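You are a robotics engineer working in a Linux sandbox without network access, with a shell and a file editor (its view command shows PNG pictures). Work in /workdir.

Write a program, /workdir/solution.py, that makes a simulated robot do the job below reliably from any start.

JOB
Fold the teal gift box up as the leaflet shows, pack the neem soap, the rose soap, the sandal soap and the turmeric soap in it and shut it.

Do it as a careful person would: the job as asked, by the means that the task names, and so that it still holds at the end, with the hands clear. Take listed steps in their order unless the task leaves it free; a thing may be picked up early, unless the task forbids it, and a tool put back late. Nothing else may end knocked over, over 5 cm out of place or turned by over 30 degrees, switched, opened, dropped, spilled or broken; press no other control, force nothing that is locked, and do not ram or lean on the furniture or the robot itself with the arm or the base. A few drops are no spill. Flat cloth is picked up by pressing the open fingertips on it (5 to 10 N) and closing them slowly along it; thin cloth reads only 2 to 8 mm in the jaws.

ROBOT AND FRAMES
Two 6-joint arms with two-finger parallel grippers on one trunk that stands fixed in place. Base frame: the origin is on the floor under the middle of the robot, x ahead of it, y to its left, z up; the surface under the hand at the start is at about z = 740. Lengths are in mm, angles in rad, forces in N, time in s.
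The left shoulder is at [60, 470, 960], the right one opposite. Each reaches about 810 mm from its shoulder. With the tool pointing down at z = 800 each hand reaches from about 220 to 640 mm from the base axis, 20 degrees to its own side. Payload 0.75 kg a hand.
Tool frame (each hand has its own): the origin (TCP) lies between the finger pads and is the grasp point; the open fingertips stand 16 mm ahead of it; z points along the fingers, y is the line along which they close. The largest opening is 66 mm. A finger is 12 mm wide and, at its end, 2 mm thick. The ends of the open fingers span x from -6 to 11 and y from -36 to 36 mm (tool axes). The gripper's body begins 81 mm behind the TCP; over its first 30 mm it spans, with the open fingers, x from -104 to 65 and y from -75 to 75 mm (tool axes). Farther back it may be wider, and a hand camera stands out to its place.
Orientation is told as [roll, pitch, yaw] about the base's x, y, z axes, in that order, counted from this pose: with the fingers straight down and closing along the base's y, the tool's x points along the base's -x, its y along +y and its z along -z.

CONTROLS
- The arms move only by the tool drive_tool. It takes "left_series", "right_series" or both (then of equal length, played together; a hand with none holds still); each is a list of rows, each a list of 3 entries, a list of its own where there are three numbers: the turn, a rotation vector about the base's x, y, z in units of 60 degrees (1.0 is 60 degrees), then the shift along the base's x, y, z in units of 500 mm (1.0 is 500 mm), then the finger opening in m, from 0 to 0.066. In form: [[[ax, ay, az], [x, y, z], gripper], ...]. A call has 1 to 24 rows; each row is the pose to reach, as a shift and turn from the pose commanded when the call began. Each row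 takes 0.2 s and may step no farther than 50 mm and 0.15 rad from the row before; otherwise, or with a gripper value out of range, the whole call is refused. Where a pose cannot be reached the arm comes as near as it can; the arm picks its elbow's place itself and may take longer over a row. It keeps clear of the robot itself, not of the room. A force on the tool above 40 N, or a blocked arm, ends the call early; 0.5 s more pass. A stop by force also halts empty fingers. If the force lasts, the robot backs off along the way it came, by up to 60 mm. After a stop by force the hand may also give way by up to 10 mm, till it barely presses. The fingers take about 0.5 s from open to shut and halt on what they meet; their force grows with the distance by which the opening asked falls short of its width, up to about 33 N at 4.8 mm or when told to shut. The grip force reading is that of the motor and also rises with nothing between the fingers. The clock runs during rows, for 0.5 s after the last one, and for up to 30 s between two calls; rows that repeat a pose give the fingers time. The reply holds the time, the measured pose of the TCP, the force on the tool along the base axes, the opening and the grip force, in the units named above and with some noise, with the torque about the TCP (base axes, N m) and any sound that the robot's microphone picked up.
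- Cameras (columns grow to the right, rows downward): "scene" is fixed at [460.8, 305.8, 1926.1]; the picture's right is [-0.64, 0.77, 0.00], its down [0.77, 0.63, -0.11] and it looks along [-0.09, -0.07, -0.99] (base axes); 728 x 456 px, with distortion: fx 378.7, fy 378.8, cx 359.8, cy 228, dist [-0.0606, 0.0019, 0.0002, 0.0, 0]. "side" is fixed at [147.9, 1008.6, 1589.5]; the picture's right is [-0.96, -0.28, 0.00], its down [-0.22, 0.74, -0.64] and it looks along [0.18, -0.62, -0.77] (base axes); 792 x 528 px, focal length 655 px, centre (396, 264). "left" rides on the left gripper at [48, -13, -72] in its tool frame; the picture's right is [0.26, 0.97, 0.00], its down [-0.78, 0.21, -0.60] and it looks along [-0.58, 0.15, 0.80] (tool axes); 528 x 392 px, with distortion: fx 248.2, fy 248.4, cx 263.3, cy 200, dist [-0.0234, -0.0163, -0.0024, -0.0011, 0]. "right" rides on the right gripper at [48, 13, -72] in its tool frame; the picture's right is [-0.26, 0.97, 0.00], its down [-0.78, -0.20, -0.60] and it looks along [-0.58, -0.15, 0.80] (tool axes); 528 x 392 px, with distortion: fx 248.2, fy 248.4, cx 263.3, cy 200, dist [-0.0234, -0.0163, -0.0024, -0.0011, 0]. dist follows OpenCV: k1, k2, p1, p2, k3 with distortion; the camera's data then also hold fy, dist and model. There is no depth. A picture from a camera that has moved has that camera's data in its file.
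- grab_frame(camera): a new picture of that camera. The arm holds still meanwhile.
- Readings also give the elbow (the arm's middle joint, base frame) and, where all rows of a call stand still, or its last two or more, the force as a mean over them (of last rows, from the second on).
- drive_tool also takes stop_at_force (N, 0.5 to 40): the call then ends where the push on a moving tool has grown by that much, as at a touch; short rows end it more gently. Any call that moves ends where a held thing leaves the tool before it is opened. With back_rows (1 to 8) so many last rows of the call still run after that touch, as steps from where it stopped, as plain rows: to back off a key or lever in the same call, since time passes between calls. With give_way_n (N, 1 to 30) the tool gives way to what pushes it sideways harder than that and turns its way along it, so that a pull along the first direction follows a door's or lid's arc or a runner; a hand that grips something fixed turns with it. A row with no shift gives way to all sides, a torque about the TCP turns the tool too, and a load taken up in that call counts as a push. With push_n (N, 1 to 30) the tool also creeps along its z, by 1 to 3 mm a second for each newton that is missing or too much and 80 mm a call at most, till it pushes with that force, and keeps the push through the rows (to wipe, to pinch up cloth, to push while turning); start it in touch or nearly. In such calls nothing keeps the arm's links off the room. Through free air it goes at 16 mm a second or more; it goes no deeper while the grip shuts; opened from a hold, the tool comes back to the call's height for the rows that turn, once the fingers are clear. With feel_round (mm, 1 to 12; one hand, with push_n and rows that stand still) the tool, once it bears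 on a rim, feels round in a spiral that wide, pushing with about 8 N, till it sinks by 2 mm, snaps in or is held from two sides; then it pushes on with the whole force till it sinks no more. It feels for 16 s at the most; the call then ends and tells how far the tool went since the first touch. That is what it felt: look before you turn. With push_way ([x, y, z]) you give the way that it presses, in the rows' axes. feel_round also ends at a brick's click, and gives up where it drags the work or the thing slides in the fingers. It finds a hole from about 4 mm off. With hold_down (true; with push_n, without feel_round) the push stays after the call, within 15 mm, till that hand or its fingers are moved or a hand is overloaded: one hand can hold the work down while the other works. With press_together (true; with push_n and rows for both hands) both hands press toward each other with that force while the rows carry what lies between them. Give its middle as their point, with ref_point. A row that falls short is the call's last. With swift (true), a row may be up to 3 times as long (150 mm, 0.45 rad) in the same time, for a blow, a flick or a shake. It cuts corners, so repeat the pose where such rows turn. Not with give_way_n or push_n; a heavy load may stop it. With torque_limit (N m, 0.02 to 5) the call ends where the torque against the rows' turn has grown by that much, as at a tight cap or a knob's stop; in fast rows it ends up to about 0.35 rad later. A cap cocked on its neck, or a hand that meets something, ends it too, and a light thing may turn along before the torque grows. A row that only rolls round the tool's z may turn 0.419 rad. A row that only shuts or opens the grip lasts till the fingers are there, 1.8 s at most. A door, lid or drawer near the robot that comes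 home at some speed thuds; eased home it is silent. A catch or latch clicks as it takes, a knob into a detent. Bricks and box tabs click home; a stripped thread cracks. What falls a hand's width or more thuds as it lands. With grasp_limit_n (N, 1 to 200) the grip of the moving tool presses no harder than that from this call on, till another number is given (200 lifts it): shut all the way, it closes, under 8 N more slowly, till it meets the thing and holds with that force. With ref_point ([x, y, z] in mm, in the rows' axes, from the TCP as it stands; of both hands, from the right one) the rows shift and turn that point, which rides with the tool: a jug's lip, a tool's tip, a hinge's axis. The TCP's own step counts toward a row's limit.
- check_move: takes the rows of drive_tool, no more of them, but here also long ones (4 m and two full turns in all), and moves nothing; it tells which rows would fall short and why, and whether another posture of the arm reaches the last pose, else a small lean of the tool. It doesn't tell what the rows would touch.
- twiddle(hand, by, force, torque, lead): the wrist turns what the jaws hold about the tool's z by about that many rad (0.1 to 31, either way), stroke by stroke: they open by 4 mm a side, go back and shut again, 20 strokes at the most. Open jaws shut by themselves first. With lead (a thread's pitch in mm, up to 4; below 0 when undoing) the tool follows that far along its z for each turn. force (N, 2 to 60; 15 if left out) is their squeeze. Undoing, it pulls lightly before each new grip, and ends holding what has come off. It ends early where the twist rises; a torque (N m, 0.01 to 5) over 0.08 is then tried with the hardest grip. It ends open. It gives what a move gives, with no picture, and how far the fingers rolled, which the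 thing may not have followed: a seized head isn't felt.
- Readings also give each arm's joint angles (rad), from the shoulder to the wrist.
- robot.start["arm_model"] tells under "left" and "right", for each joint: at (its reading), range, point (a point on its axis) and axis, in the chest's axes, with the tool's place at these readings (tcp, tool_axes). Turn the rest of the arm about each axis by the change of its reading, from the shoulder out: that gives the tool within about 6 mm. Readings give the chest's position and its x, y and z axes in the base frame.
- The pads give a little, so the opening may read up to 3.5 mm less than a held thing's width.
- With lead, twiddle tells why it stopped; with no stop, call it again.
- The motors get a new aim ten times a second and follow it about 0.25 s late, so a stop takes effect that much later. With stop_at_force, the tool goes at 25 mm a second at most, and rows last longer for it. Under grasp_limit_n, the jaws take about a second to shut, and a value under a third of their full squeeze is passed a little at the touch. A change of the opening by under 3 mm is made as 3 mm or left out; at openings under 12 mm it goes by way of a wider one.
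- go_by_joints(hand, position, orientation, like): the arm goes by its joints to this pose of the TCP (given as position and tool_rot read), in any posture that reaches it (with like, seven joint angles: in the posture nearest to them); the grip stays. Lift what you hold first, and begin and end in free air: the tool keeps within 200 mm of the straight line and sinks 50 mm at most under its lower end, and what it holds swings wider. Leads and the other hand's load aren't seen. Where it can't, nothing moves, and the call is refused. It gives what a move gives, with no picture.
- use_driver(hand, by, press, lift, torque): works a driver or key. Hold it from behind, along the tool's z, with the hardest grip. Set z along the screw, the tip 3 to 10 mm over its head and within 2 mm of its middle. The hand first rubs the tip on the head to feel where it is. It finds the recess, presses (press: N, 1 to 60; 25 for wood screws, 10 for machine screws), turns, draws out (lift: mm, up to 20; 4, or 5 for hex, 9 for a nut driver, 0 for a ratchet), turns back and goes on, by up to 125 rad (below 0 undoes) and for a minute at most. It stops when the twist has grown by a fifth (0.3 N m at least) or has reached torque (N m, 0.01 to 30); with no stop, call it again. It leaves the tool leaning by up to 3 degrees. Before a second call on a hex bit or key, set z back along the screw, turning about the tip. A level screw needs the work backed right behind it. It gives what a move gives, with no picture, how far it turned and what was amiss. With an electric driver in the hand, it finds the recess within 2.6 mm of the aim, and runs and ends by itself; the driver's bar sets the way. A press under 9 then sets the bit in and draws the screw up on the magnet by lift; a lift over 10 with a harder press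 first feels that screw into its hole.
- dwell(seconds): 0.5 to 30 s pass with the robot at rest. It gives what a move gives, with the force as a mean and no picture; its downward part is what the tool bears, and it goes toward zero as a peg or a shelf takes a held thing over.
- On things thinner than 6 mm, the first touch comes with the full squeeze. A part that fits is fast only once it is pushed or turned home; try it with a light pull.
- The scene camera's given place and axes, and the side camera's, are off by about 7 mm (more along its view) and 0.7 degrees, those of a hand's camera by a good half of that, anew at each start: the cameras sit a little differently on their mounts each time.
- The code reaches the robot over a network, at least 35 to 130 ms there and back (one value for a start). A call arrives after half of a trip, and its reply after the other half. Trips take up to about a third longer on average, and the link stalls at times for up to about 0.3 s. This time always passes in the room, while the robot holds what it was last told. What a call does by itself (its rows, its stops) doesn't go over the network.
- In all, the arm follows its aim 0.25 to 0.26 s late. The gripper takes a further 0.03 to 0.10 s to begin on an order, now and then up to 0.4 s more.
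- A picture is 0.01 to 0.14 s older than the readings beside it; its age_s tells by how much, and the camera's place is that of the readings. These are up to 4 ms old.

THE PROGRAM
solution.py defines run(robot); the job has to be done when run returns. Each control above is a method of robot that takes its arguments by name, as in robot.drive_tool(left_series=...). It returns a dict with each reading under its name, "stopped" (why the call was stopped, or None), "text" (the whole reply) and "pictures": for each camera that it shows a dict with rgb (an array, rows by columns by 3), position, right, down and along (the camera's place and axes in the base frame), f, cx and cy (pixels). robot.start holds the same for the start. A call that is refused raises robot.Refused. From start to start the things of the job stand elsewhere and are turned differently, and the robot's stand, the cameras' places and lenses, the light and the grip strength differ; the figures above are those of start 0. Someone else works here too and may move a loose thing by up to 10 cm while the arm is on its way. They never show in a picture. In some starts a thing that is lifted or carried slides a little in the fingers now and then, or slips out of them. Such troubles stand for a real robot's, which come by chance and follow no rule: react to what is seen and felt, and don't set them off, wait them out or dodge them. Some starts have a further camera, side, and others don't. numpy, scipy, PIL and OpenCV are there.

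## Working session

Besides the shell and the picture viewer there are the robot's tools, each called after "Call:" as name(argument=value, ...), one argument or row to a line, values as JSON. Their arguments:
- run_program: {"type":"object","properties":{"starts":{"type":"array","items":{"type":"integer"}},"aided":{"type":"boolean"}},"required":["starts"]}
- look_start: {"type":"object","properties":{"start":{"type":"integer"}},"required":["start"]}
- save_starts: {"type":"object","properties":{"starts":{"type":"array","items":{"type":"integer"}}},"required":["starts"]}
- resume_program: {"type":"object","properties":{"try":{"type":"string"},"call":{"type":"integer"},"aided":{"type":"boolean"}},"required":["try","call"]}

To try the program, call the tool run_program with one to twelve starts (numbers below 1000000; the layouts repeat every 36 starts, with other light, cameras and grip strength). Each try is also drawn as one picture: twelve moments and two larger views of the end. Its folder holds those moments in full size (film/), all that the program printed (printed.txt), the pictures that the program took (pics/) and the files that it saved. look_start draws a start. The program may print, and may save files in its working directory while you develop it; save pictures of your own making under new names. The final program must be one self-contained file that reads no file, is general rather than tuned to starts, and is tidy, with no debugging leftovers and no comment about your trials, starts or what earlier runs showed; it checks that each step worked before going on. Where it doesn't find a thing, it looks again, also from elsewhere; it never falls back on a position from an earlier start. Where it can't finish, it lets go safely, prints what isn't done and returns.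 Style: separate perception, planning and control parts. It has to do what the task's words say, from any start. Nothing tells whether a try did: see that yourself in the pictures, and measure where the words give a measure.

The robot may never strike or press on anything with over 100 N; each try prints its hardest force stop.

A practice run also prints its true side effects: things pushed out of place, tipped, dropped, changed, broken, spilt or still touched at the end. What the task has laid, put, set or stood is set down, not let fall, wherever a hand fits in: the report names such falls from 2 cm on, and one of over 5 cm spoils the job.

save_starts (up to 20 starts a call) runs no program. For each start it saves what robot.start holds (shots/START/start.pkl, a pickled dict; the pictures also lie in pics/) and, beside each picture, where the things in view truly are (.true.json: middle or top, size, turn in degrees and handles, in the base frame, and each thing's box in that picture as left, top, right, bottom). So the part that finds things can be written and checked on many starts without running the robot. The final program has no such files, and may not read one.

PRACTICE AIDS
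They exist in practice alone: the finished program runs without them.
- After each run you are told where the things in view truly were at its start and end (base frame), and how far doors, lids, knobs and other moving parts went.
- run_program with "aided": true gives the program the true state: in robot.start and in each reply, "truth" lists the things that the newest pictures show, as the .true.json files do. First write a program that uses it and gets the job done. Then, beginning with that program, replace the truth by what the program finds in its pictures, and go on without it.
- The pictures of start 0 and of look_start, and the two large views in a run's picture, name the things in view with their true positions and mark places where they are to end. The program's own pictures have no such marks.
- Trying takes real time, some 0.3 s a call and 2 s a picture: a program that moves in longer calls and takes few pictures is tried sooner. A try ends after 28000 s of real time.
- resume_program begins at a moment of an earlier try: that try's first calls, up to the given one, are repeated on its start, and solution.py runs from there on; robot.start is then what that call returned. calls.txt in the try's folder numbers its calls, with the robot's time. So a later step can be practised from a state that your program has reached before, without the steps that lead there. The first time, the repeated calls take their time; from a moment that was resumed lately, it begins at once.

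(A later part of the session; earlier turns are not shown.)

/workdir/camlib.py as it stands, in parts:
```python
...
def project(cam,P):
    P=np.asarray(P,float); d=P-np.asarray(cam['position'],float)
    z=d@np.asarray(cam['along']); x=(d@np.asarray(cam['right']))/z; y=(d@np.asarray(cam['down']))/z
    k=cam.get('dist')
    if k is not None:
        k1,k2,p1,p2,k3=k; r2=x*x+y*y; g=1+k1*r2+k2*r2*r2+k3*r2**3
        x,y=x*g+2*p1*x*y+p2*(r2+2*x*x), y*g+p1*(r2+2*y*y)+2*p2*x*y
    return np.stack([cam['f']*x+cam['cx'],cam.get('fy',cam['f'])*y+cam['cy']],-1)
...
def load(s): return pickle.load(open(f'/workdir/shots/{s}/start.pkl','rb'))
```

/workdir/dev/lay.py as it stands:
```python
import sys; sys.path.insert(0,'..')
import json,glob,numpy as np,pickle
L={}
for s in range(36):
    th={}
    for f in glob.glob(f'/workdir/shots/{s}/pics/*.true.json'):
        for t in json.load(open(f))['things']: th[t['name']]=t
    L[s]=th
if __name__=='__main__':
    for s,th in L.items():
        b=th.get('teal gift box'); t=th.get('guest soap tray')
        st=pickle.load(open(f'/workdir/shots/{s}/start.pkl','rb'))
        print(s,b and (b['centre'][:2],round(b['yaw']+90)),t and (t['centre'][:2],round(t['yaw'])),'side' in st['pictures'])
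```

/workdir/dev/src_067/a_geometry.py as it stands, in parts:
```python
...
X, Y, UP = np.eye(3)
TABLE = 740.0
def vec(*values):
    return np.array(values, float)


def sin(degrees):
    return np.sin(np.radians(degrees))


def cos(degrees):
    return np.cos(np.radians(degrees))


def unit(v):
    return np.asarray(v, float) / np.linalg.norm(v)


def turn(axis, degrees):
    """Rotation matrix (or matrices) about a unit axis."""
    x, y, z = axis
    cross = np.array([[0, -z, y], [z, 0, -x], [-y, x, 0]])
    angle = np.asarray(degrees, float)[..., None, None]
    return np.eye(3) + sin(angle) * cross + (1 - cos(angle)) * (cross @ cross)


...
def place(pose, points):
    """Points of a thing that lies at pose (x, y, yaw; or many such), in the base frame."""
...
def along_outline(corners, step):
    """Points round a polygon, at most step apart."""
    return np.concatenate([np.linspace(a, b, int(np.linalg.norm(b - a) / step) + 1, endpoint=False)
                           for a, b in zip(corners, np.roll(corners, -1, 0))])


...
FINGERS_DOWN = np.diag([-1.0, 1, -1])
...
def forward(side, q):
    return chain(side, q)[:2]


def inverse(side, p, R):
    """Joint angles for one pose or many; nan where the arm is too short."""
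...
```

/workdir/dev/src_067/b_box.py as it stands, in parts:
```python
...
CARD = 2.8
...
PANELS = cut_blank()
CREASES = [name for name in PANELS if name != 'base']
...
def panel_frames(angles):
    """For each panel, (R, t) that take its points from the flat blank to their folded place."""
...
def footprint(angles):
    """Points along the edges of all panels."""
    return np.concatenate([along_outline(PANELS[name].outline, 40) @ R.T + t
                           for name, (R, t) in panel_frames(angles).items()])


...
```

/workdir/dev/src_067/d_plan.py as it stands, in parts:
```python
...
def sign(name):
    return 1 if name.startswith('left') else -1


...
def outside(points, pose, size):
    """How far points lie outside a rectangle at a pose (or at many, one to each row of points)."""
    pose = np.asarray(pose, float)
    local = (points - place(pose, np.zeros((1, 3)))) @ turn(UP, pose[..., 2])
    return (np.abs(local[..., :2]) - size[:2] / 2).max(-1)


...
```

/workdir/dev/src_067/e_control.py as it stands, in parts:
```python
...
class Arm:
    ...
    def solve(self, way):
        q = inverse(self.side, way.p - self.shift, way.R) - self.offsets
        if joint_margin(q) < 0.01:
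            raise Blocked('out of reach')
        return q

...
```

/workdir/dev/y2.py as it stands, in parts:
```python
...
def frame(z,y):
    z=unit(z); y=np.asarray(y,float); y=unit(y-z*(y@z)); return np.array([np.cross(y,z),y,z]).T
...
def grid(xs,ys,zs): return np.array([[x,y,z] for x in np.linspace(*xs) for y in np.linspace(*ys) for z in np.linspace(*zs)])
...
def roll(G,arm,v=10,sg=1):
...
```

View /tmp/m.png

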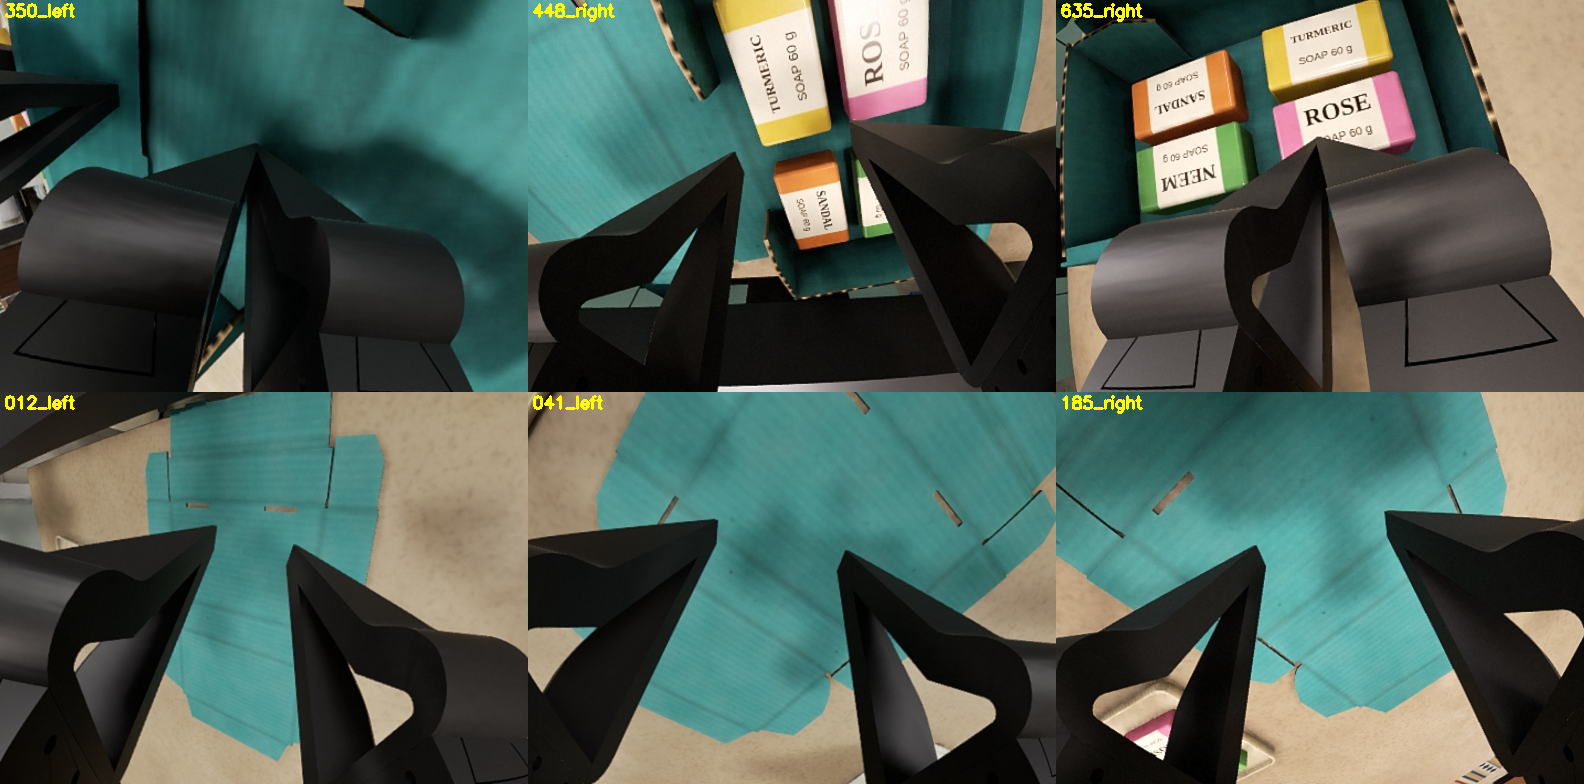

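```bash
cd /workdir; python3 - <<'E'
import cv2,numpy as np
def c(f,x,y,w=90,h=70): return cv2.resize(cv2.imread(f)[y:y+h,x:x+w],None,fx=5,fy=5,interpolation=cv2.INTER_NEAREST)
a='runs/004_start9/pics/'
T=[c(a+'012_left.png',310,20),c(a+'012_left.png',130,30),c(a+'012_left.png',220,310),c(a+'041_left.png',390,80),c(a+'185_right.png',200,250),c('runs/066_start9/pics/635_right.png',0,10)]
cv2.imwrite('/tmp/m.png',np.vstack([np.hstack(T[:3]),np.hstack(T[3:])]))
E
```

```text
(no output)
```

View /tmp/m.png

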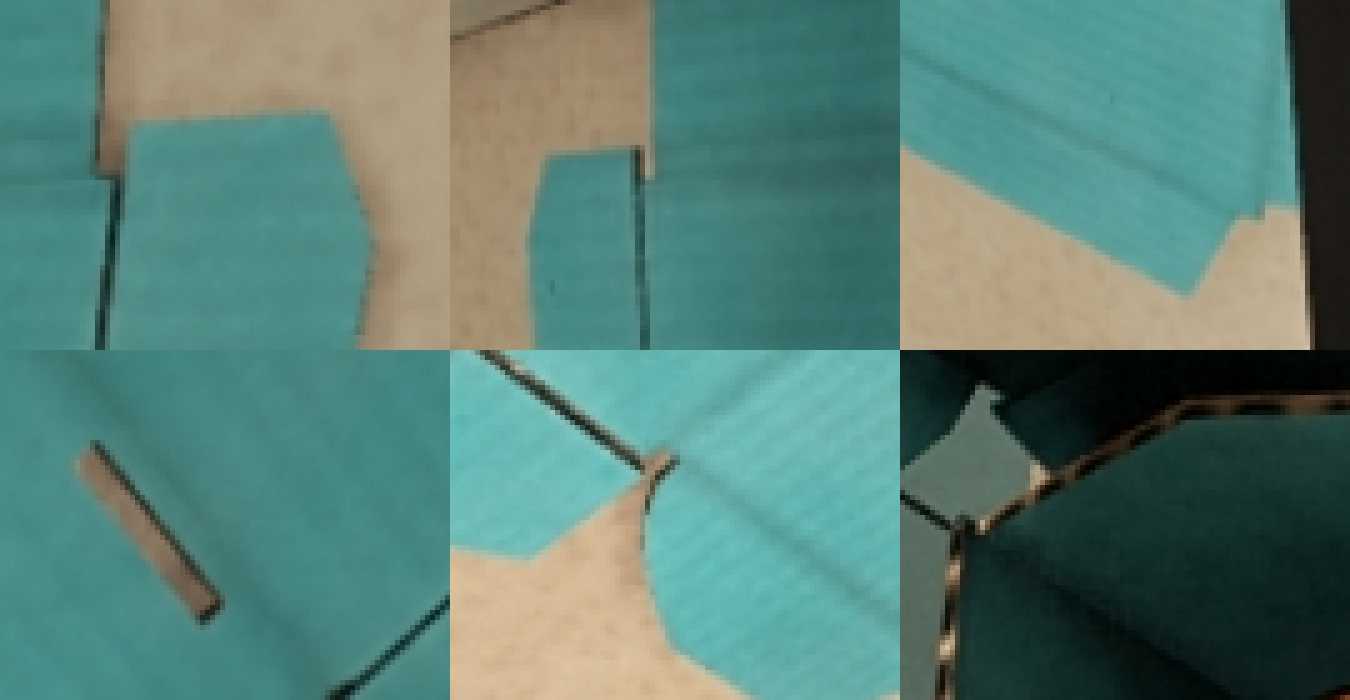

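```bash
cd /workdir/dev; cat > colours.py <<'E'
import sys; sys.path.insert(0,'..')
import numpy as np, cv2, camlib
from lay import L
np.set_printoptions(linewidth=200,suppress=True,precision=2)
out={}
for s in range(36):
    st=camlib.load(s); th=L[s]; b=np.array(th['teal gift box']['centre'])
    for n in ('scene','left','right'):
        c=st['pictures'][n]; f=c['rgb'].astype(float); t=((f[...,1]+f[...,2])/2-f[...,0])/(f.sum(2)+30); v=f.mean(2)
        def at(P):
            d=(P-c['position'])@c['along']; uv=camlib.project(c,P[d>30]).round().astype(int); ok=(uv[:,0]>=0)&(uv[:,0]<f.shape[1])&(uv[:,1]>=0)&(uv[:,1]<f.shape[0]); return f[uv[ok,1],uv[ok,0]]
        G=np.array([[x,y,740.] for x in np.arange(b[0]-100,b[0]+450,8) for y in np.arange(b[1]-500,b[1]+200,8)])
        px=at(G); tt=((px[:,1]+px[:,2])/2-px[:,0])/(px.sum(1)+30); vv=px.mean(1)
        tab=px[(tt<0.02)&(vv>75)]; tl=px[(tt>0.06)&(vv>40)]
        rob=f[-60:].reshape(-1,3); rob=rob[(rob.mean(1)<90)&(rob.mean(1)>20)] if n!='scene' else px[vv<60]
        for k,p in (('table',tab),('teal',tl),('robot',rob)):
            if len(p)>60:
                m=np.median(p,0); out.setdefault((n,k),[]).append([((m[1]+m[2])/2-m[0])/(m.sum()+30),(m[0]-m[2])/(m.sum()+30),m.mean()])
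for k,v in out.items(): v=np.array(v); print(k,len(v),'teal',np.percentile(v[:,0],[0,10,50,90,100]).round(3).tolist(),'R-B',np.percentile(v[:,1],[0,50,100]).round(3).tolist(),'V',np.percentile(v[:,2],[0,50,100]).round())
# tray and soaps
for s in range(36):
    th=L[s]; t=th.get('guest soap tray'); S=[v for k,v in th.items() if k.endswith(' soap')]
    if t and len(S)==4 and s%5==0:
        a=np.radians(t['yaw']); R=np.array([[np.cos(a),np.sin(a)],[-np.sin(a),np.cos(a)]])
        print(s,t.get('size'),[ (tuple((R@(np.array(v['centre'][:2])-t['centre'][:2])).round().astype(int).tolist()),round((v['yaw']-t['yaw'])%180)) for v in S],S[0].get('size'))
print([ (s,np.round(np.array(L[s]['box leaflet']['centre'][:2])-L[s]['teal gift box']['centre'][:2]).tolist(),L[s]['box leaflet'].get('size'),L[s]['box leaflet']['yaw']) for s in range(0,36,5) if 'box leaflet' in L[s]])
E
python3 colours.py
```

```text
('scene', 'table') 36 teal [-0.093, -0.081, -0.062, -0.046, -0.034] R-B [0.054, 0.089, 0.131] V [125. 158. 181.]
('scene', 'teal') 36 teal [0.148, 0.161, 0.177, 0.191, 0.207] R-B [-0.215, -0.175, -0.141] V [ 95. 123. 147.]
('scene', 'robot') 33 teal [-0.064, -0.039, -0.017, 0.01, 0.027] R-B [-0.031, 0.026, 0.085] V [14. 35. 53.]
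('left', 'table') 36 teal [-0.096, -0.08, -0.065, -0.051, -0.029] R-B [0.047, 0.093, 0.133] V [134. 161. 186.]
('left', 'teal') 36 teal [0.16, 0.165, 0.178, 0.195, 0.199] R-B [-0.215, -0.174, -0.152] V [104. 128. 156.]
('left', 'robot') 36 teal [-0.082, -0.042, -0.01, 0.016, 0.025] R-B [-0.025, 0.024, 0.103] V [30. 45. 56.]
('right', 'table') 36 teal [-0.125, -0.082, -0.06, -0.037, -0.023] R-B [0.041, 0.087, 0.167] V [108. 153. 195.]
('right', 'teal') 33 teal [0.142, 0.159, 0.179, 0.197, 0.22] R-B [-0.239, -0.179, -0.125] V [ 98. 127. 168.]
('right', 'robot') 36 teal [-0.102, -0.086, -0.03, 0.025, 0.056] R-B [-0.074, 0.037, 0.125] V [24. 35. 50.]
0 [190.0, 220.0, 14.0] [((-42, -52), 93), ((42, -52), 88), ((-42, 51), 86), ((43, 52), 92)] [70.0, 40.0, 21.0]
5 [190.0, 220.0, 14.0] [((-42, -52), 93), ((42, -52), 88), ((-43, 52), 86), ((41, 53), 92)] [70.0, 40.0, 21.0]
15 [190.0, 220.0, 14.0] [((-42, -52), 93), ((42, -51), 88), ((-42, 53), 86), ((42, 52), 92)] [70.0, 40.0, 21.0]
20 [190.0, 220.0, 14.0] [((-42, -52), 93), ((41, -52), 88), ((-42, 52), 86), ((42, 52), 92)] [70.0, 40.0, 21.0]
25 [190.0, 220.0, 14.0] [((-42, -52), 93), ((42, -53), 88), ((-42, 52), 86), ((41, 52), 92)] [70.0, 40.0, 21.0]
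30 [190.0, 220.0, 14.0] [((-42, -52), 93), ((42, -52), 88), ((-43, 52), 86), ((41, 52), 92)] [70.0, 40.0, 21.0]
[]
```

```bash
cd /workdir/src; df -h /workdir | tail -1; cat > c_sight.py <<'E'


# ======================================================================================
# Perception: the model of the box is fitted to the outline of the teal in pictures
# ======================================================================================

class Picture:
    """A picture sorted by colour, its lens, and the place that is given for its camera."""

    def __init__(self, camera, data, mount=None):
        self.camera, self.mount = camera, mount
        self.p = vec(*data['position'])
        self.R = Rotation.from_matrix(np.array([data['right'], data['down'], data['along']]).T).as_matrix()
        self.focal, self.middle = vec(data['f'], data.get('fy', data['f'])), vec(data['cx'], data['cy'])
        self.distortion = data.get('dist', np.zeros(5))
        if mount:
            tool = self.R @ mount[1].T
            self.joints = inverse(camera, self.p - tool @ mount[0], tool)
        self.rgb = data['rgb'].astype(np.float32)
        self.teal = self.rgb @ np.float32([-1, 0.5, 0.5])
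        self.light = self.rgb.mean(2)
        hue = self.teal / (3 * self.light + 30)
        beige = (self.light > 100) & (hue < 0)
        self.is_teal = hue > 0.09
        self.is_table = (hue < np.median(np.r_[hue[beige], -0.06]) + 0.03) & (self.light > 70)


class View:
    """A picture with its camera where it truly is. The errors are those of the camera's place
    (mm and mrad along its axes) and, for a hand's camera, of the six joint readings (mrad)."""

    def __init__(self, picture, errors):
        self.picture, p, R = picture, picture.p, picture.R
        if picture.mount:
            tcp, tool = forward(picture.camera, picture.joints + errors[6:] / 1000)
            p, R = tcp + tool @ picture.mount[0], tool @ picture.mount[1]
        self.p, self.R = p + R @ errors[:3], R @ cv2.Rodrigues(errors[3:6] / 1000)[0]

    def pixels(self, points):
        local = (points - self.p) @ self.R
        x, y = np.moveaxis(local[..., :2] / np.maximum(local[..., 2:], 5), -1, 0)
        k1, k2, p1, p2, k3 = self.picture.distortion
        r2 = np.minimum(x * x + y * y, 2.6)   # beyond the picture's corners the lens model is void
        gain, xy = 1 + r2 * (k1 + r2 * (k2 + r2 * k3)), np.clip(x * y, -1.3, 1.3)
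        bent = np.stack([x * gain + 2 * p1 * xy + p2 * (r2 + 2 * np.minimum(x * x, r2)),
                         y * gain + 2 * p2 * xy + p1 * (r2 + 2 * np.minimum(y * y, r2))], -1)
        return np.clip(bent * self.picture.focal + self.picture.middle, -3000, 3000)

    def read(self, layer, pixels):
        """A layer of the picture at a grid of pixels; zero outside."""
        return cv2.remap(layer.astype(np.float32), pixels.astype(np.float32), None, cv2.INTER_LINEAR)

    def sum_over(self, layer, polygons):
        """The sum of a layer over what convex polygons (or the hulls of solids) cover."""
        mask = np.zeros(layer.shape, np.uint8)
        ends = np.cumsum([len(polygon) for polygon in polygons])[:-1]
        for corners in np.split(np.int32(self.pixels(np.concatenate(polygons)) * 8), ends):
            cv2.fillConvexPoly(mask, cv2.convexHull(corners), 1, shift=3)
        return cv2.mean(layer, mask)[0] * cv2.countNonZero(mask)


def climb(score, start, steps, halvings):
    """Goes uphill along the given steps, which are halved where none of them gains."""
    best, here = score(start), start
    for scale in 0.5 ** np.arange(halvings + 1):
        for _ in range(12):
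            before = best
            for step in np.r_[steps, -steps] * scale:
                value = score(here + step)
                if value > best:
                    best, here = value, here + step
            if best == before:
                break
    return here, best


# All unknowns stand in one vector: the pose of the box, its angles, and the errors of the cameras.
POSE, ANGLES = slice(0, 3), slice(3, 3 + len(CREASES))
ERRORS = {'scene': slice(19, 25), 'left': slice(25, 37), 'right': slice(37, 49)}
UNKNOWNS = np.eye(49)
ANGLE = {name: 3 + i for i, name in enumerate(CREASES)}


def blank_map():
    """Which panel lies at each millimetre of the flat blank (-1: none), counted from (-200, -200)."""
    labels = np.full((500, 400), -1, np.int32)
    for i, panel in enumerate(PANELS.values()):
        cv2.fillPoly(labels, [np.int32(np.round(panel.outline[:, 1::-1] + 200))], i)
    return labels


def panel_at(points):
    cells = np.clip(np.nan_to_num(points[..., :2]) + 200.5, 0, np.array(BLANK_MAP.shape) - 1).astype(int)
    return BLANK_MAP[cells[..., 0], cells[..., 1]]


def rim_points():
    """Points along the edges of all panels: their panel, place and outward direction in the flat blank."""
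    rows = []
    for i, panel in enumerate(PANELS.values()):
        for a, b in zip(panel.outline, np.roll(panel.outline, -1, 0)):
            count, outward = int((np.linalg.norm(b - a) - 4) / 5), np.cross(unit(b - a), UP)
            outward *= -1 if panel_at((a + b) / 2 + 2 * outward) == i else 1
            rows += [(i, a + (b - a) * (k + 1) / (count + 1), outward) for k in range(count)]
    return [np.array(column) for column in zip(*rows)]


BLANK_MAP = blank_map()
RIM_PANEL, RIM_POINT, RIM_OUTWARD = rim_points()
RIM_IS_CUT = panel_at(RIM_POINT + 1.6 * RIM_OUTWARD) < 0
Match = namedtuple('Match', 'rim face target normal contradicted')


class Shape:
    """The panels of the box in the base frame."""

    def __init__(self, x):
        frames, yaw = panel_frames(dict(zip(CREASES, x[ANGLES]))).values(), turn(UP, x[2])
        self.R = yaw @ np.array([R for R, _ in frames])
        self.t = place(x[POSE], np.array([t for _, t in frames]))

    def polygons(self):
        return [panel.outline @ R.T + t for panel, R, t in zip(PANELS.values(), self.R, self.t)]

    def rim(self, which, face):
        """Rim points on the upper (1) or lower (-1) face of the card."""
        panels = RIM_PANEL[which]
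        return np.einsum('nij,nj->ni', self.R[panels], RIM_POINT[which] + np.outer(face * CARD / 2, UP)) + self.t[panels]

    def first_hit(self, eye, points):
        """At what share of the way from the eye to each point the line of sight meets a panel."""
        origin, rays = np.einsum('pji,pj->pi', self.R, eye - self.t)[:, None], (points - eye) @ self.R
        share = (CARD / 2 - origin[..., 2]) / np.where(np.abs(rays[..., 2]) < 1e-6, 1e-6, rays[..., 2])
        hit = panel_at(origin + share[..., None] * rays) == np.arange(len(PANELS))[:, None]
        return np.where(hit & (share > 0), share, np.inf).min(0)

    def match(self, view, reach):
        """Finds, within so many pixels of the rim points in sight, where the teal ends."""
        R, picture, every = self.R[RIM_PANEL], view.picture, np.arange(len(RIM_PANEL))
        outward, up = np.einsum('nij,nj->ni', R, RIM_OUTWARD), R[:, :, 2]
        face = np.sign(((view.p - self.t[RIM_PANEL]) * up).sum(1) - CARD / 2)
        points = self.rim(every, face)
        rays = points - view.p
        distance = np.linalg.norm(rays, axis=1)
        aside = np.cross(rays, np.cross(up, outward))
        aside *= (np.sign((aside * outward).sum(1)) / (np.linalg.norm(aside, axis=1) + 1e-9))[:, None]
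        grain = distance / picture.focal[0]   # mm to a pixel
        bare = np.isinf(self.first_hit(view.p, points + aside * 3 * grain[:, None]))
        cut_shows = RIM_IS_CUT & (-(aside * up).sum(1) * face * CARD > 0.9 * grain)
        rim = np.flatnonzero((bare | cut_shows) & (self.first_hit(view.p, points) > 1 - 2 / distance)
                             & ((aside * outward).sum(1) * 30 > 3 * grain) & (rays @ view.R[:, 2] > 30))
        if not len(rim):
            return Match(rim, face[rim], np.zeros((0, 2)), np.zeros((0, 2)), 0)
        pixels = view.pixels(points[rim])
        tangent = view.pixels(points[rim] + np.cross(up, outward)[rim]) - pixels
        normal = tangent[:, ::-1] * (1, -1) / (np.linalg.norm(tangent, axis=1, keepdims=True) + 1e-9)
        normal *= np.sign((normal * (view.pixels(points[rim] + aside[rim]) - pixels)).sum(1, keepdims=True))
        steps = np.arange(-reach - 3, reach + 3.1, 0.5)
        across = pixels[:, None] + steps[:, None] * normal[:, None]
        teal, is_teal, is_table = (view.read(layer, across) for layer in (picture.teal, picture.is_teal, picture.is_table))
        drop = teal[:, 4:-8] - teal[:, 8:-4]
        valid = (is_teal[:, 2:-10] > 0.9) & np.where(bare[rim, None], is_table[:, 12:] > 0.9,
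                                                     (drop > 0.4 * teal[:, 2:-10]) & (is_teal[:, 12:] > 0.9))
        best = np.argmax(drop * valid * (1 - 0.3 * np.abs(steps[6:-6]) / reach), 1).clip(1, drop.shape[1] - 2)
        rows = np.arange(len(rim))
        before, peak, after = (drop[rows, best + k] for k in (-1, 0, 1))
        found = valid[rows, best] & (peak >= np.maximum(before, after)) & (peak > 6)
        offset = steps[6 + best] + 0.25 * (after - before) / np.maximum(2 * peak - before - after, 1e-3)
        middle = len(steps) // 2
        contradicted = (is_table[:, middle - 6] > 0.9) | (is_teal[:, middle + 6] > 0.9)
        return Match(rim[found], face[rim][found], (pixels + offset[:, None] * normal)[found], normal[found],
                     int((contradicted & bare[rim]).sum()))


def views_of(pictures, x):
    return [View(picture, x[ERRORS[picture.camera]]) for picture in pictures]


def overlap(pictures):
    """A score for unknowns: the teal that the model covers, less the table that it covers."""
    evidence = [picture.is_teal.astype(np.int8) - picture.is_table for picture in pictures]

    def score(x):
        polygons = Shape(x).polygons()
        return sum(view.sum_over(layer, polygons) for view, layer in zip(views_of(pictures, x), evidence))
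    return score


Fit = namedtuple('Fit', 'x doubt agreeing contradicted')


def fit_edges(pictures, x, expected, spread, reaches):
    """Moves the unknowns, each within its spread of what is expected, till the model lies on the edges."""
    free = np.flatnonzero(spread)

    def misses(x):
        shape = Shape(x)
        return np.concatenate([((view.pixels(shape.rim(m.rim, m.face)) - m.target) * m.normal).sum(1)
                               for view, m in zip(views_of(pictures, x), matches)])

    for reach in reaches:
        shape = Shape(x)
        matches = [shape.match(view, reach) for view in views_of(pictures, x)]
        miss = misses(x)
        slopes = np.array([misses(x + 0.05 * UNKNOWNS[i]) - miss for i in free]).T / 0.05
        step = np.zeros(len(free))
        for scale in (reach, reach / 2, reach / 4, reach / 4):
            weighted = slopes.T / (1 + ((miss + slopes @ step) / scale) ** 2) ** 2
            information = weighted @ slopes + np.diag(spread[free] ** -2.0)
            step = np.linalg.solve(information, (expected - x)[free] / spread[free] ** 2 - weighted @ miss)
        x = x + step @ UNKNOWNS[free]
    doubt = np.sqrt(np.diag(np.linalg.inv(information))) @ UNKNOWNS[free]
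    return Fit(x, doubt, int((np.abs(misses(x)) < 1).sum()), sum(m.contradicted for m in matches))
E
python3 - <<'E'
import time,sys
src=''.join(open('/workdir/src/'+f).read() for f in('a_geometry.py','b_box.py','c_sight.py'))
exec(src); print(len(CREASES),len(RIM_PANEL),RIM_IS_CUT.sum())
E
```

```text
/dev/vda        252G  2.6G   79G   4% /
14 1025 323
```

```bash
cd /workdir/src; python3 - <<'E'
s=open('c_sight.py').read()
s=s.replace("""POSE, ANGLES = slice(0, 3), slice(3, 3 + len(CREASES))
ERRORS = {'scene': slice(19, 25), 'left': slice(25, 37), 'right': slice(37, 49)}
UNKNOWNS = np.eye(49)""","""POSE, ANGLES = slice(0, 3), slice(3, 17)
ERRORS = {'scene': slice(17, 23), 'left': slice(23, 35), 'right': slice(35, 47)}
UNKNOWNS = np.eye(47)""")
s+='''

# A grid over the table, for maps of it.
CELL = 4.0
GRID = np.stack(np.meshgrid(np.arange(100, 860, CELL), np.arange(-620, 620, CELL), [TABLE], indexing='ij'), -1)[:, :, 0]


def from_above(view, layer, height=0.0):
    """A layer of the picture, laid over the grid."""
    points = GRID + UP * height
    return view.read(layer, view.pixels(points)) * ((points - view.p) @ view.R[:, 2] > 30)


def patches(mask, least_area):
    """The grid points of each patch of a map, the largest first."""
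    _, labels, stats, _ = cv2.connectedComponentsWithStats(np.uint8(mask))
    areas = stats[1:, cv2.CC_STAT_AREA] * CELL ** 2
    return [GRID[labels == i + 1] for i in np.argsort(-areas) if areas[i] >= least_area]


POSE_STEPS = UNKNOWNS[POSE] * vec(24, 24, 6)[:, None]


def search_table(pictures, x):
    """The unknowns with the box wherever on the table it fits best."""
    score, middle, tries = overlap(pictures), footprint(dict(zip(CREASES, x[ANGLES]))).mean(0), [x]
    for view in views_of(pictures, x):
        for patch in patches(from_above(view, view.picture.is_teal) > 0.5, 4000)[:2]:
            tries += [np.r_[(patch.mean(0) - turn(UP, yaw) @ middle)[:2], yaw, x[3:]] for yaw in range(-130, 220, 15)]
    return max((climb(score, start, POSE_STEPS, 3) for start in sorted(tries, key=score)[-5:]), key=lambda r: r[1])[0]
'''
open('c_sight.py','w').write(s)
E
cat > ../dev/p0.py <<'E'
import sys,time,pickle,json,glob; sys.path.insert(0,'/workdir'); sys.path.insert(0,'/workdir/dev')
exec(''.join(open('/workdir/src/'+f).read() for f in('a_geometry.py','b_box.py','c_sight.py')))
np.set_printoptions(linewidth=220,suppress=True,precision=1)
def mount_of(start,h):
    c=Picture(h,start['pictures'][h]); R=Rotation.from_euler('xyz',start[h+'_tool_rot']).as_matrix()@FINGERS_DOWN
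    return R.T@(c.p-start[h+'_position']),R.T@c.R
def draw(pics,x,reach=2,zoom=1):
    out=[]
    for v in views_of(pics,x):
        im=cv2.resize(v.picture.rgb[...,::-1].astype(np.uint8),None,fx=zoom,fy=zoom,interpolation=cv2.INTER_CUBIC); sh=Shape(x)
        for P in sh.polygons(): cv2.polylines(im,[np.int32(((v.pixels(along_outline(P,10))+.5)*zoom-.5)*8)],True,(0,255,255),1,cv2.LINE_AA,3)
        for t in sh.match(v,reach).target: cv2.circle(im,tuple(np.int32((t+.5)*zoom)),1,(0,0,255),-1)
        out.append(im)
    return out
E
cat > ../dev/p1.py <<'E'
exec(open('/workdir/dev/p0.py').read())
from lay import L; import camlib
for s in range(36):
    st=camlib.load(s); pics=[Picture('scene',st['pictures']['scene'])]; t=time.time()
    x=np.zeros(47); x[:2]=350,150; x=search_table(pics,x); t1=time.time()-t
    sp=np.zeros(47); sp[:3]=50,50,10
    f=fit_edges(pics,x,x,sp,(4,3,2)); b=L[s]['teal gift box']
    print(s,f.x[:3]-[*b['centre'][:2],b['yaw']+90],(f.x-x)[:3],f.agreeing,f.contradicted,round(t1,1),round(time.time()-t-t1,2),end=' | ' if s%2==0 else '\n')
E
python3 ../dev/p1.py
```

```text
0 [  0.5 -12.    0.3] [-0.2  1.3 -0.7] 113 0 0.4 0.04 | 1 [ 2.6 -6.2  0.8] [1.7 1.3 0. ] 96 0 0.4 0.03
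2 [10.6 -2.5 -0.4] [-1.4 -0.4  0.1] 83 0 0.4 0.03 | 3 [5.8 8.9 0.1] [2.1 0.9 0.4] 114 3 0.5 0.03
4 [-12.2   0.9   0.9] [ 2.3 -1.   0.9] 122 1 0.4 0.03 | 5 [-13.2  -1.8  -0.3] [ 1.7  0.9 -0.1] 99 8 0.5 0.03
6 [ 3.4 -3.4  0.7] [ 1.  -1.3  0.2] 81 0 0.5 0.03 | 7 [4.9 1.3 0.2] [-0.8  2.5 -0.5] 134 0 0.4 0.03
8 [ 4.7 -3.8  0.6] [-0.3 -0.3  0.1] 126 0 0.5 0.03 | 9 [ 8.1  9.3 -0.4] [ 2.9 -0.7  0.1] 130 10 0.5 0.03
10 [ 20.1 -14.7   1. ] [-0.4  0.1 -0. ] 80 0 0.5 0.03 | 11 [ 1.2 -4.2 -0.6] [-0.4  2.  -0.1] 96 45 0.5 0.03
12 [12.9  3.5 -0.2] [ 2.2 -0.3  0.3] 146 7 0.5 0.03 | 13 [-0.4 -7.3  0.4] [ 1.7 -0.2  0.4] 89 1 0.4 0.03
14 [ 2.2 14.6 -1.4] [-0.1  0.8 -0.4] 110 0 0.4 0.03 | 15 [-2.  -4.9 -1. ] [0.  0.2 0. ] 122 0 0.5 0.03
16 [9.1 8.  0.7] [-0.4 -1.9  0.2] 85 0 0.5 0.03 | 17 [15.5  5.2 -0.3] [ 0.9  0.4 -0. ] 113 25 0.5 0.03
18 [  6.9 -21.2  -0. ] [ 1.6  0.8 -0. ] 123 0 0.5 0.03 | 19 [ 7.2 -2.3 -0.5] [ 2.8 -0.  -0.2] 100 2 0.5 0.03
20 [-5.3 -4.   0.3] [0.3 0.8 0.1] 87 2 0.4 0.02 | 21 [-3.4  0.7 -0.9] [ 1.1  1.4 -0.4] 105 0 0.3 0.03
22 [-7.4 -2.8 -0.7] [ 1.1  1.5 -0.5] 140 0 0.4 0.03 | 23 [-2.5  0.3 -0.3] [ 1.8  0.1 -0.1] 135 0 0.4 0.02
24 [-1.1 -9.5  0.4] [ 0.9 -0.5 -0.1] 104 36 0.4 0.03 | 25 [ 5.9 -1.9 -0.4] [ 1.4 -0.6  0.1] 143 0 0.4 0.03
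26 [-28.1  -2.1  -0.3] [ 0.8 -0.2  0.4] 101 0 0.7 0.03 | 27 [-7.  27.5  0.2] [-0.4 -1.1 -0.5] 70 0 0.5 0.03
28 [ 20.9 -16.7  -0.3] [-1.1  1.3 -0. ] 130 18 0.7 0.03 | 29 [ -0.3 -13.    1. ] [ 0.2 -0.8  0.2] 134 0 0.5 0.03
30 [25.5 13.2 -0.1] [ 0.5 -0.7 -0.1] 114 0 0.4 0.03 | 31 [103.1  -3.1 178.9] [5.9 0.  0.2] 17 76 0.5 0.03
32 [46.   9.6 -0.3] [-5.2  0.8  1.4] 20 93 0.6 0.03 | 33 [ 8.2  6.9 -0.1] [ 1.6  0.1 -0.4] 117 34 0.7 0.03
34 [2.7 6.6 0.6] [ 0.8  1.  -0.4] 109 26 0.5 0.03 | 35 [-5.7 -5.5 -0.2] [-1.6 -0.7  0.3] 110 28 0.6 0.03
```

```bash
cd /workdir/dev; cat > p2.py <<'E'
exec(open('/workdir/dev/p0.py').read())
from lay import L; import camlib
T=[]
for s in (31,32,11,24):
    st=camlib.load(s); pics=[Picture('scene',st['pictures']['scene'])]
    x=np.zeros(47); x[:2]=350,150; x=search_table(pics,x); sp=np.zeros(47); sp[:3]=50,50,10
    f=fit_edges(pics,x,x,sp,(4,3,2)); c=views_of(pics,f.x)[0].pixels(place(f.x[:3],X*50)).astype(int)
    im=draw(pics,f.x)[0]; m=np.dstack([pics[0].is_teal*255,pics[0].is_teal*255,pics[0].is_table*255]).astype(np.uint8)
    crop=lambda a: cv2.resize(cv2.getRectSubPix(a,(250,250),(float(c[0]),float(c[1]))),None,fx=1.5,fy=1.5)
    T.append(np.vstack([crop(im),crop(m)]))
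cv2.imwrite('/tmp/m.png',np.hstack(T))
E
python3 p2.py
```

```text
(no output)
```

View /tmp/m.png

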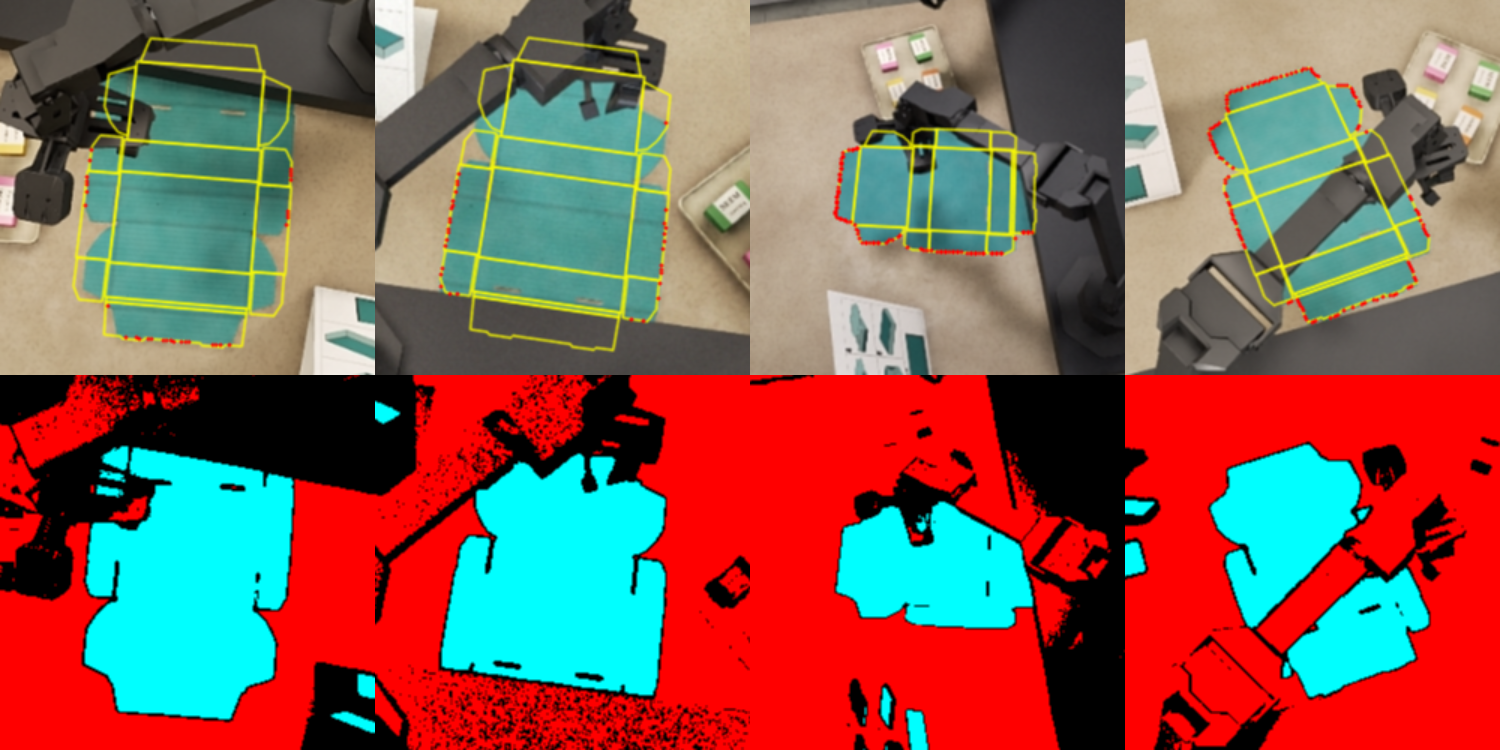

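```bash
cd /workdir/dev; cat > p3.py <<'E'
exec(open('/workdir/dev/p0.py').read())
from lay import L; import camlib
T=[]
def cls(rgb):
    f=cv2.GaussianBlur(rgb,(0,0),0.6); light=f.mean(2); yel=(f@np.float32([.7,.3,-1]))/(3*light+30)
    be=(light>100)&(yel>0.03); y0,l0=np.median(yel[be]),np.median(light[be])
    return (yel>y0-0.034)&(light>0.42*l0)&((yel>y0-0.012)|(light>0.62*l0)),y0,l0
for s in (31,32,11,24,33,34,6,16):
    st=camlib.load(s); row=[]
    for n in('scene','left'):
        rgb=st['pictures'][n]['rgb']; m,y0,l0=cls(rgb.astype(np.float32)); im=rgb[...,::-1].copy(); im[m]=im[m]*.5+(0,0,127)
        row.append(cv2.resize(im,None,fx=250/im.shape[0],fy=250/im.shape[0],interpolation=cv2.INTER_AREA))
    T.append(np.hstack(row))
cv2.imwrite('/tmp/m.png',np.vstack([np.hstack(T[i:i+2]) for i in range(0,8,2)]))
E
python3 p3.py
```

```text
(no output)
```

View /tmp/m.png

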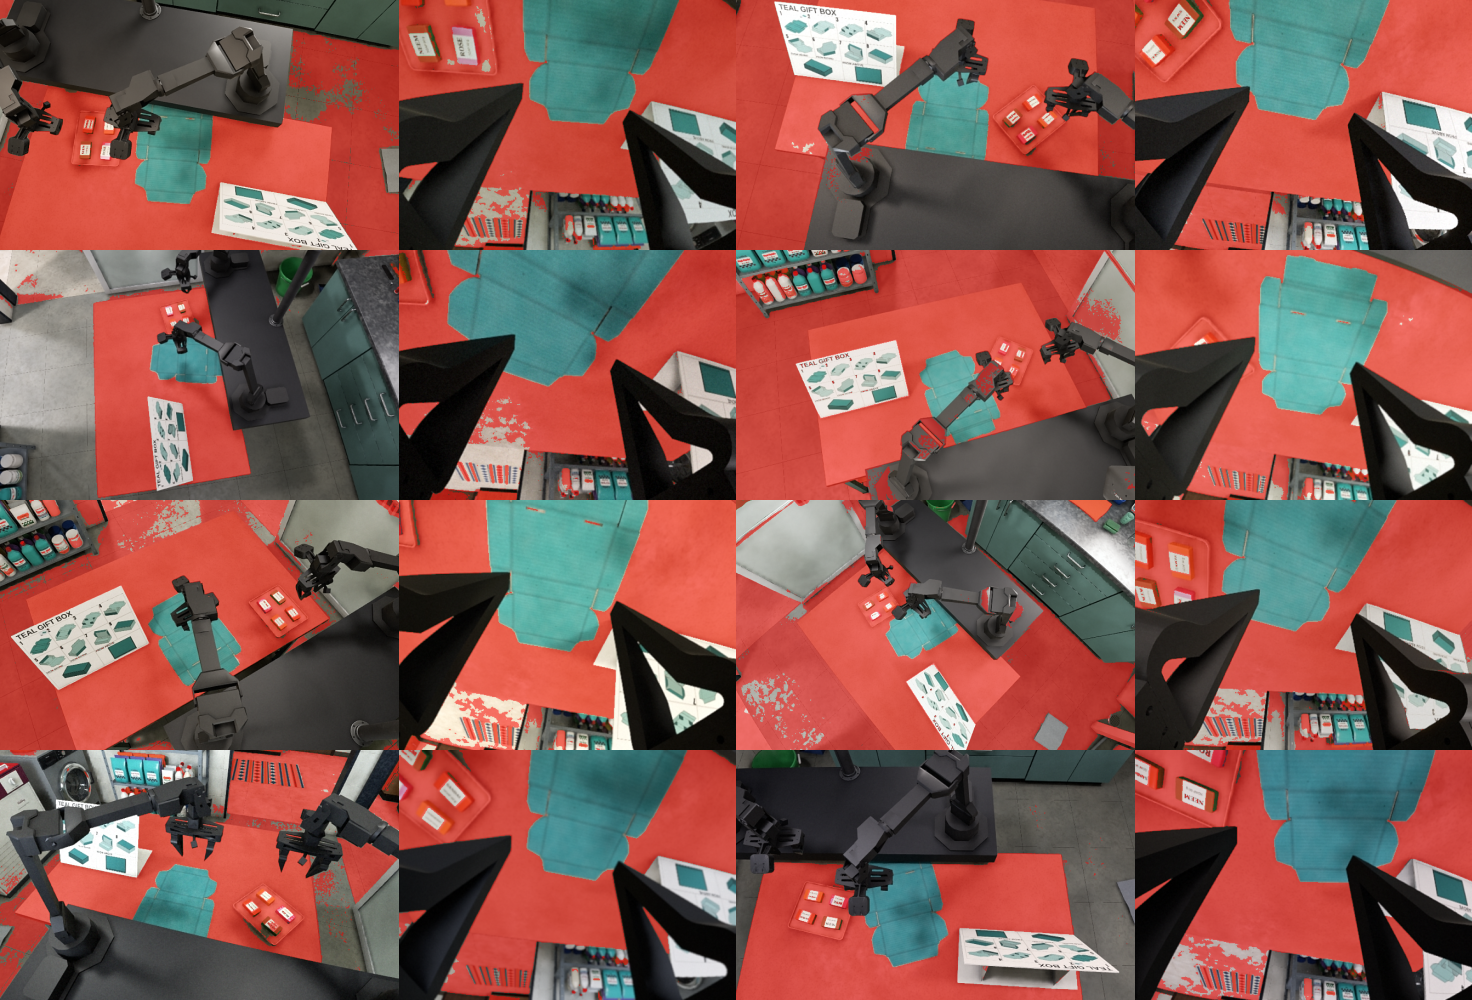

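```bash
cd /workdir/src; python3 - <<'E'
s=open('c_sight.py').read()
a=s.index("        self.light = self.rgb.mean(2)"); b=s.index("class View")
s=s[:a]+'''        self.light, smooth = self.rgb.mean(2), cv2.GaussianBlur(self.rgb, (0, 0), 0.6)
        self.is_teal = self.teal / (3 * self.light + 30) > 0.09
        self.yellow = smooth @ np.float32([0.7, 0.3, -1])
        warmth = self.yellow / (smooth.sum(2) + 30)
        beige = (self.light > 100) & (warmth > 0.03)
        warmth, light = warmth - np.median(np.r_[warmth[beige], 0.08]), self.light / np.median(np.r_[self.light[beige], 160])
        self.is_table = ((warmth > -0.034) & (light > 0.62)) | ((warmth > -0.012) & (light > 0.42))


'''+s[b:]
open('c_sight.py','w').write(s)
E
cd ../dev; python3 p1.py | tail -3; cat > p4.py <<'E'
exec(open('/workdir/dev/p0.py').read())
from lay import L; import camlib
T=[]; C={}; E=[]
for s in range(36):
    st=camlib.load(s); pics=[Picture('scene',st['pictures']['scene'])]; th=L[s]; b=th['teal gift box']['centre']
    v=views_of(pics,np.zeros(47))[0]; Yl=from_above(v,pics[0].yellow)
    xs,ys=GRID[:,0,0],GRID[0,:,1]
    px=np.median(Yl[:,(ys>-250)&(ys<500)],1); py=np.median(Yl[(xs>260)&(xs<620)],0)
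    near=xs[1:-1][np.argmax((px[2:]-px[:-2])[xs[1:-1]<330])]; right=ys[1:-1][np.argmax((py[2:]-py[:-2])[ys[1:-1]<-150])]
    E.append((s,int(near),int(near-b[0]),int(right),int(right-b[1])))
    if 'guest soap tray' in th and s%2==0:
        c=np.array(th['guest soap tray']['centre']); g=np.stack(np.meshgrid(np.arange(180,-180,-2.),np.arange(180,-180,-2.),[0],indexing='ij'),-1)[:,:,0]+c
        im=v.read(pics[0].rgb,v.pixels(g)); f=cv2.GaussianBlur(im,(0,0),1); red=(f[...,0]-f[...,1])/f.sum(2); red-=np.median(red)
        T.append(np.vstack([im[...,::-1],np.dstack([np.clip(128+red*5000,0,255)]*3)]))
print(E)
cv2.imwrite('/tmp/m.png',np.vstack([np.hstack(T[i:i+8]) for i in (0,8)]))
E
python3 p4.py
```

```text
30 [26.5 13.2 -0.1] [ 0.1  0.6 -0.1] 96 0 0.3 0.02 | 31 [103.1  -3.1 178.9] [5.9 0.  0.2] 17 76 0.5 0.03
32 [-0.   9.1  0. ] [ 1.1 -1.   0.3] 50 0 0.5 0.02 | 33 [ 8.2  6.9 -0.1] [1.6 0.2 0.4] 123 0 0.6 0.02
34 [2.7 6.6 0.5] [ 0.8  1.  -0.5] 106 0 0.3 0.02 | 35 [-5.7 -5.5 -0.2] [-0.3  1.1  0.3] 114 0 0.4 0.03
[(0, 312, 47, -400, -615), (1, 252, -46, -392, -530), (2, 204, -97, -232, -492), (3, 312, -77, -312, -583), (4, 212, -158, -424, -576), (5, 272, -59, -432, -519), (6, 224, -46, -336, -569), (7, 180, -165, -424, -489), (8, 236, -85, -384, -579), (9, 176, -166, -472, -521), (10, 200, -74, -488, -522), (11, 168, -140, -384, -527), (12, 308, -18, -428, -586), (13, 172, -101, -336, -562), (14, 224, -182, -360, -562), (15, 292, -26, -436, -608), (16, 280, -5, -312, -546), (17, 184, -141, -476, -574), (18, 328, 37, -408, -605), (19, 152, -123, -436, -548), (20, 276, -33, -392, -548), (21, 220, -146, -428, -533), (22, 208, -194, -388, -537), (23, 216, -201, -332, -611), (24, 192, -181, -444, -573), (25, 264, -60, -484, -570), (26, 168, -198, -436, -585), (27, 316, 6, -336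, -528), (28, 192, -157, -452, -596), (29, 168, -194, -396, -615), (30, 200, -156, -408, -570), (31, 312, 46, -396, -597), (32, 196, -74, -360, -559), (33, 224, -185, -276, -595), (34, 152, -138, -316, -486), (35, 160, -132, -440, -593)]Traceback (most recent call last):
  File "/workdir/dev/p4.py", line 16, in <module>
    cv2.imwrite('/tmp/m.png',np.vstack([np.hstack(T[i:i+8]) for i in (0,8)]))
                             ~~~~~~~~~^^^^^^^^^^^^^^^^^^^^^^^^^^^^^^^^^^^^^^
    return _nx.concatenate(arrs, 0, dtype=dtype, casting=casting)
           ~~~~~~~~~~~~~~~^^^^^^^^^^^^^^^^^^^^^^^^^^^^^^^^^^^^^^^
ValueError: all the input array dimensions except for the concatenation axis must match exactly, but along dimension 1, the array at index 0 has size 1440 and the array at index 1 has size 900
```

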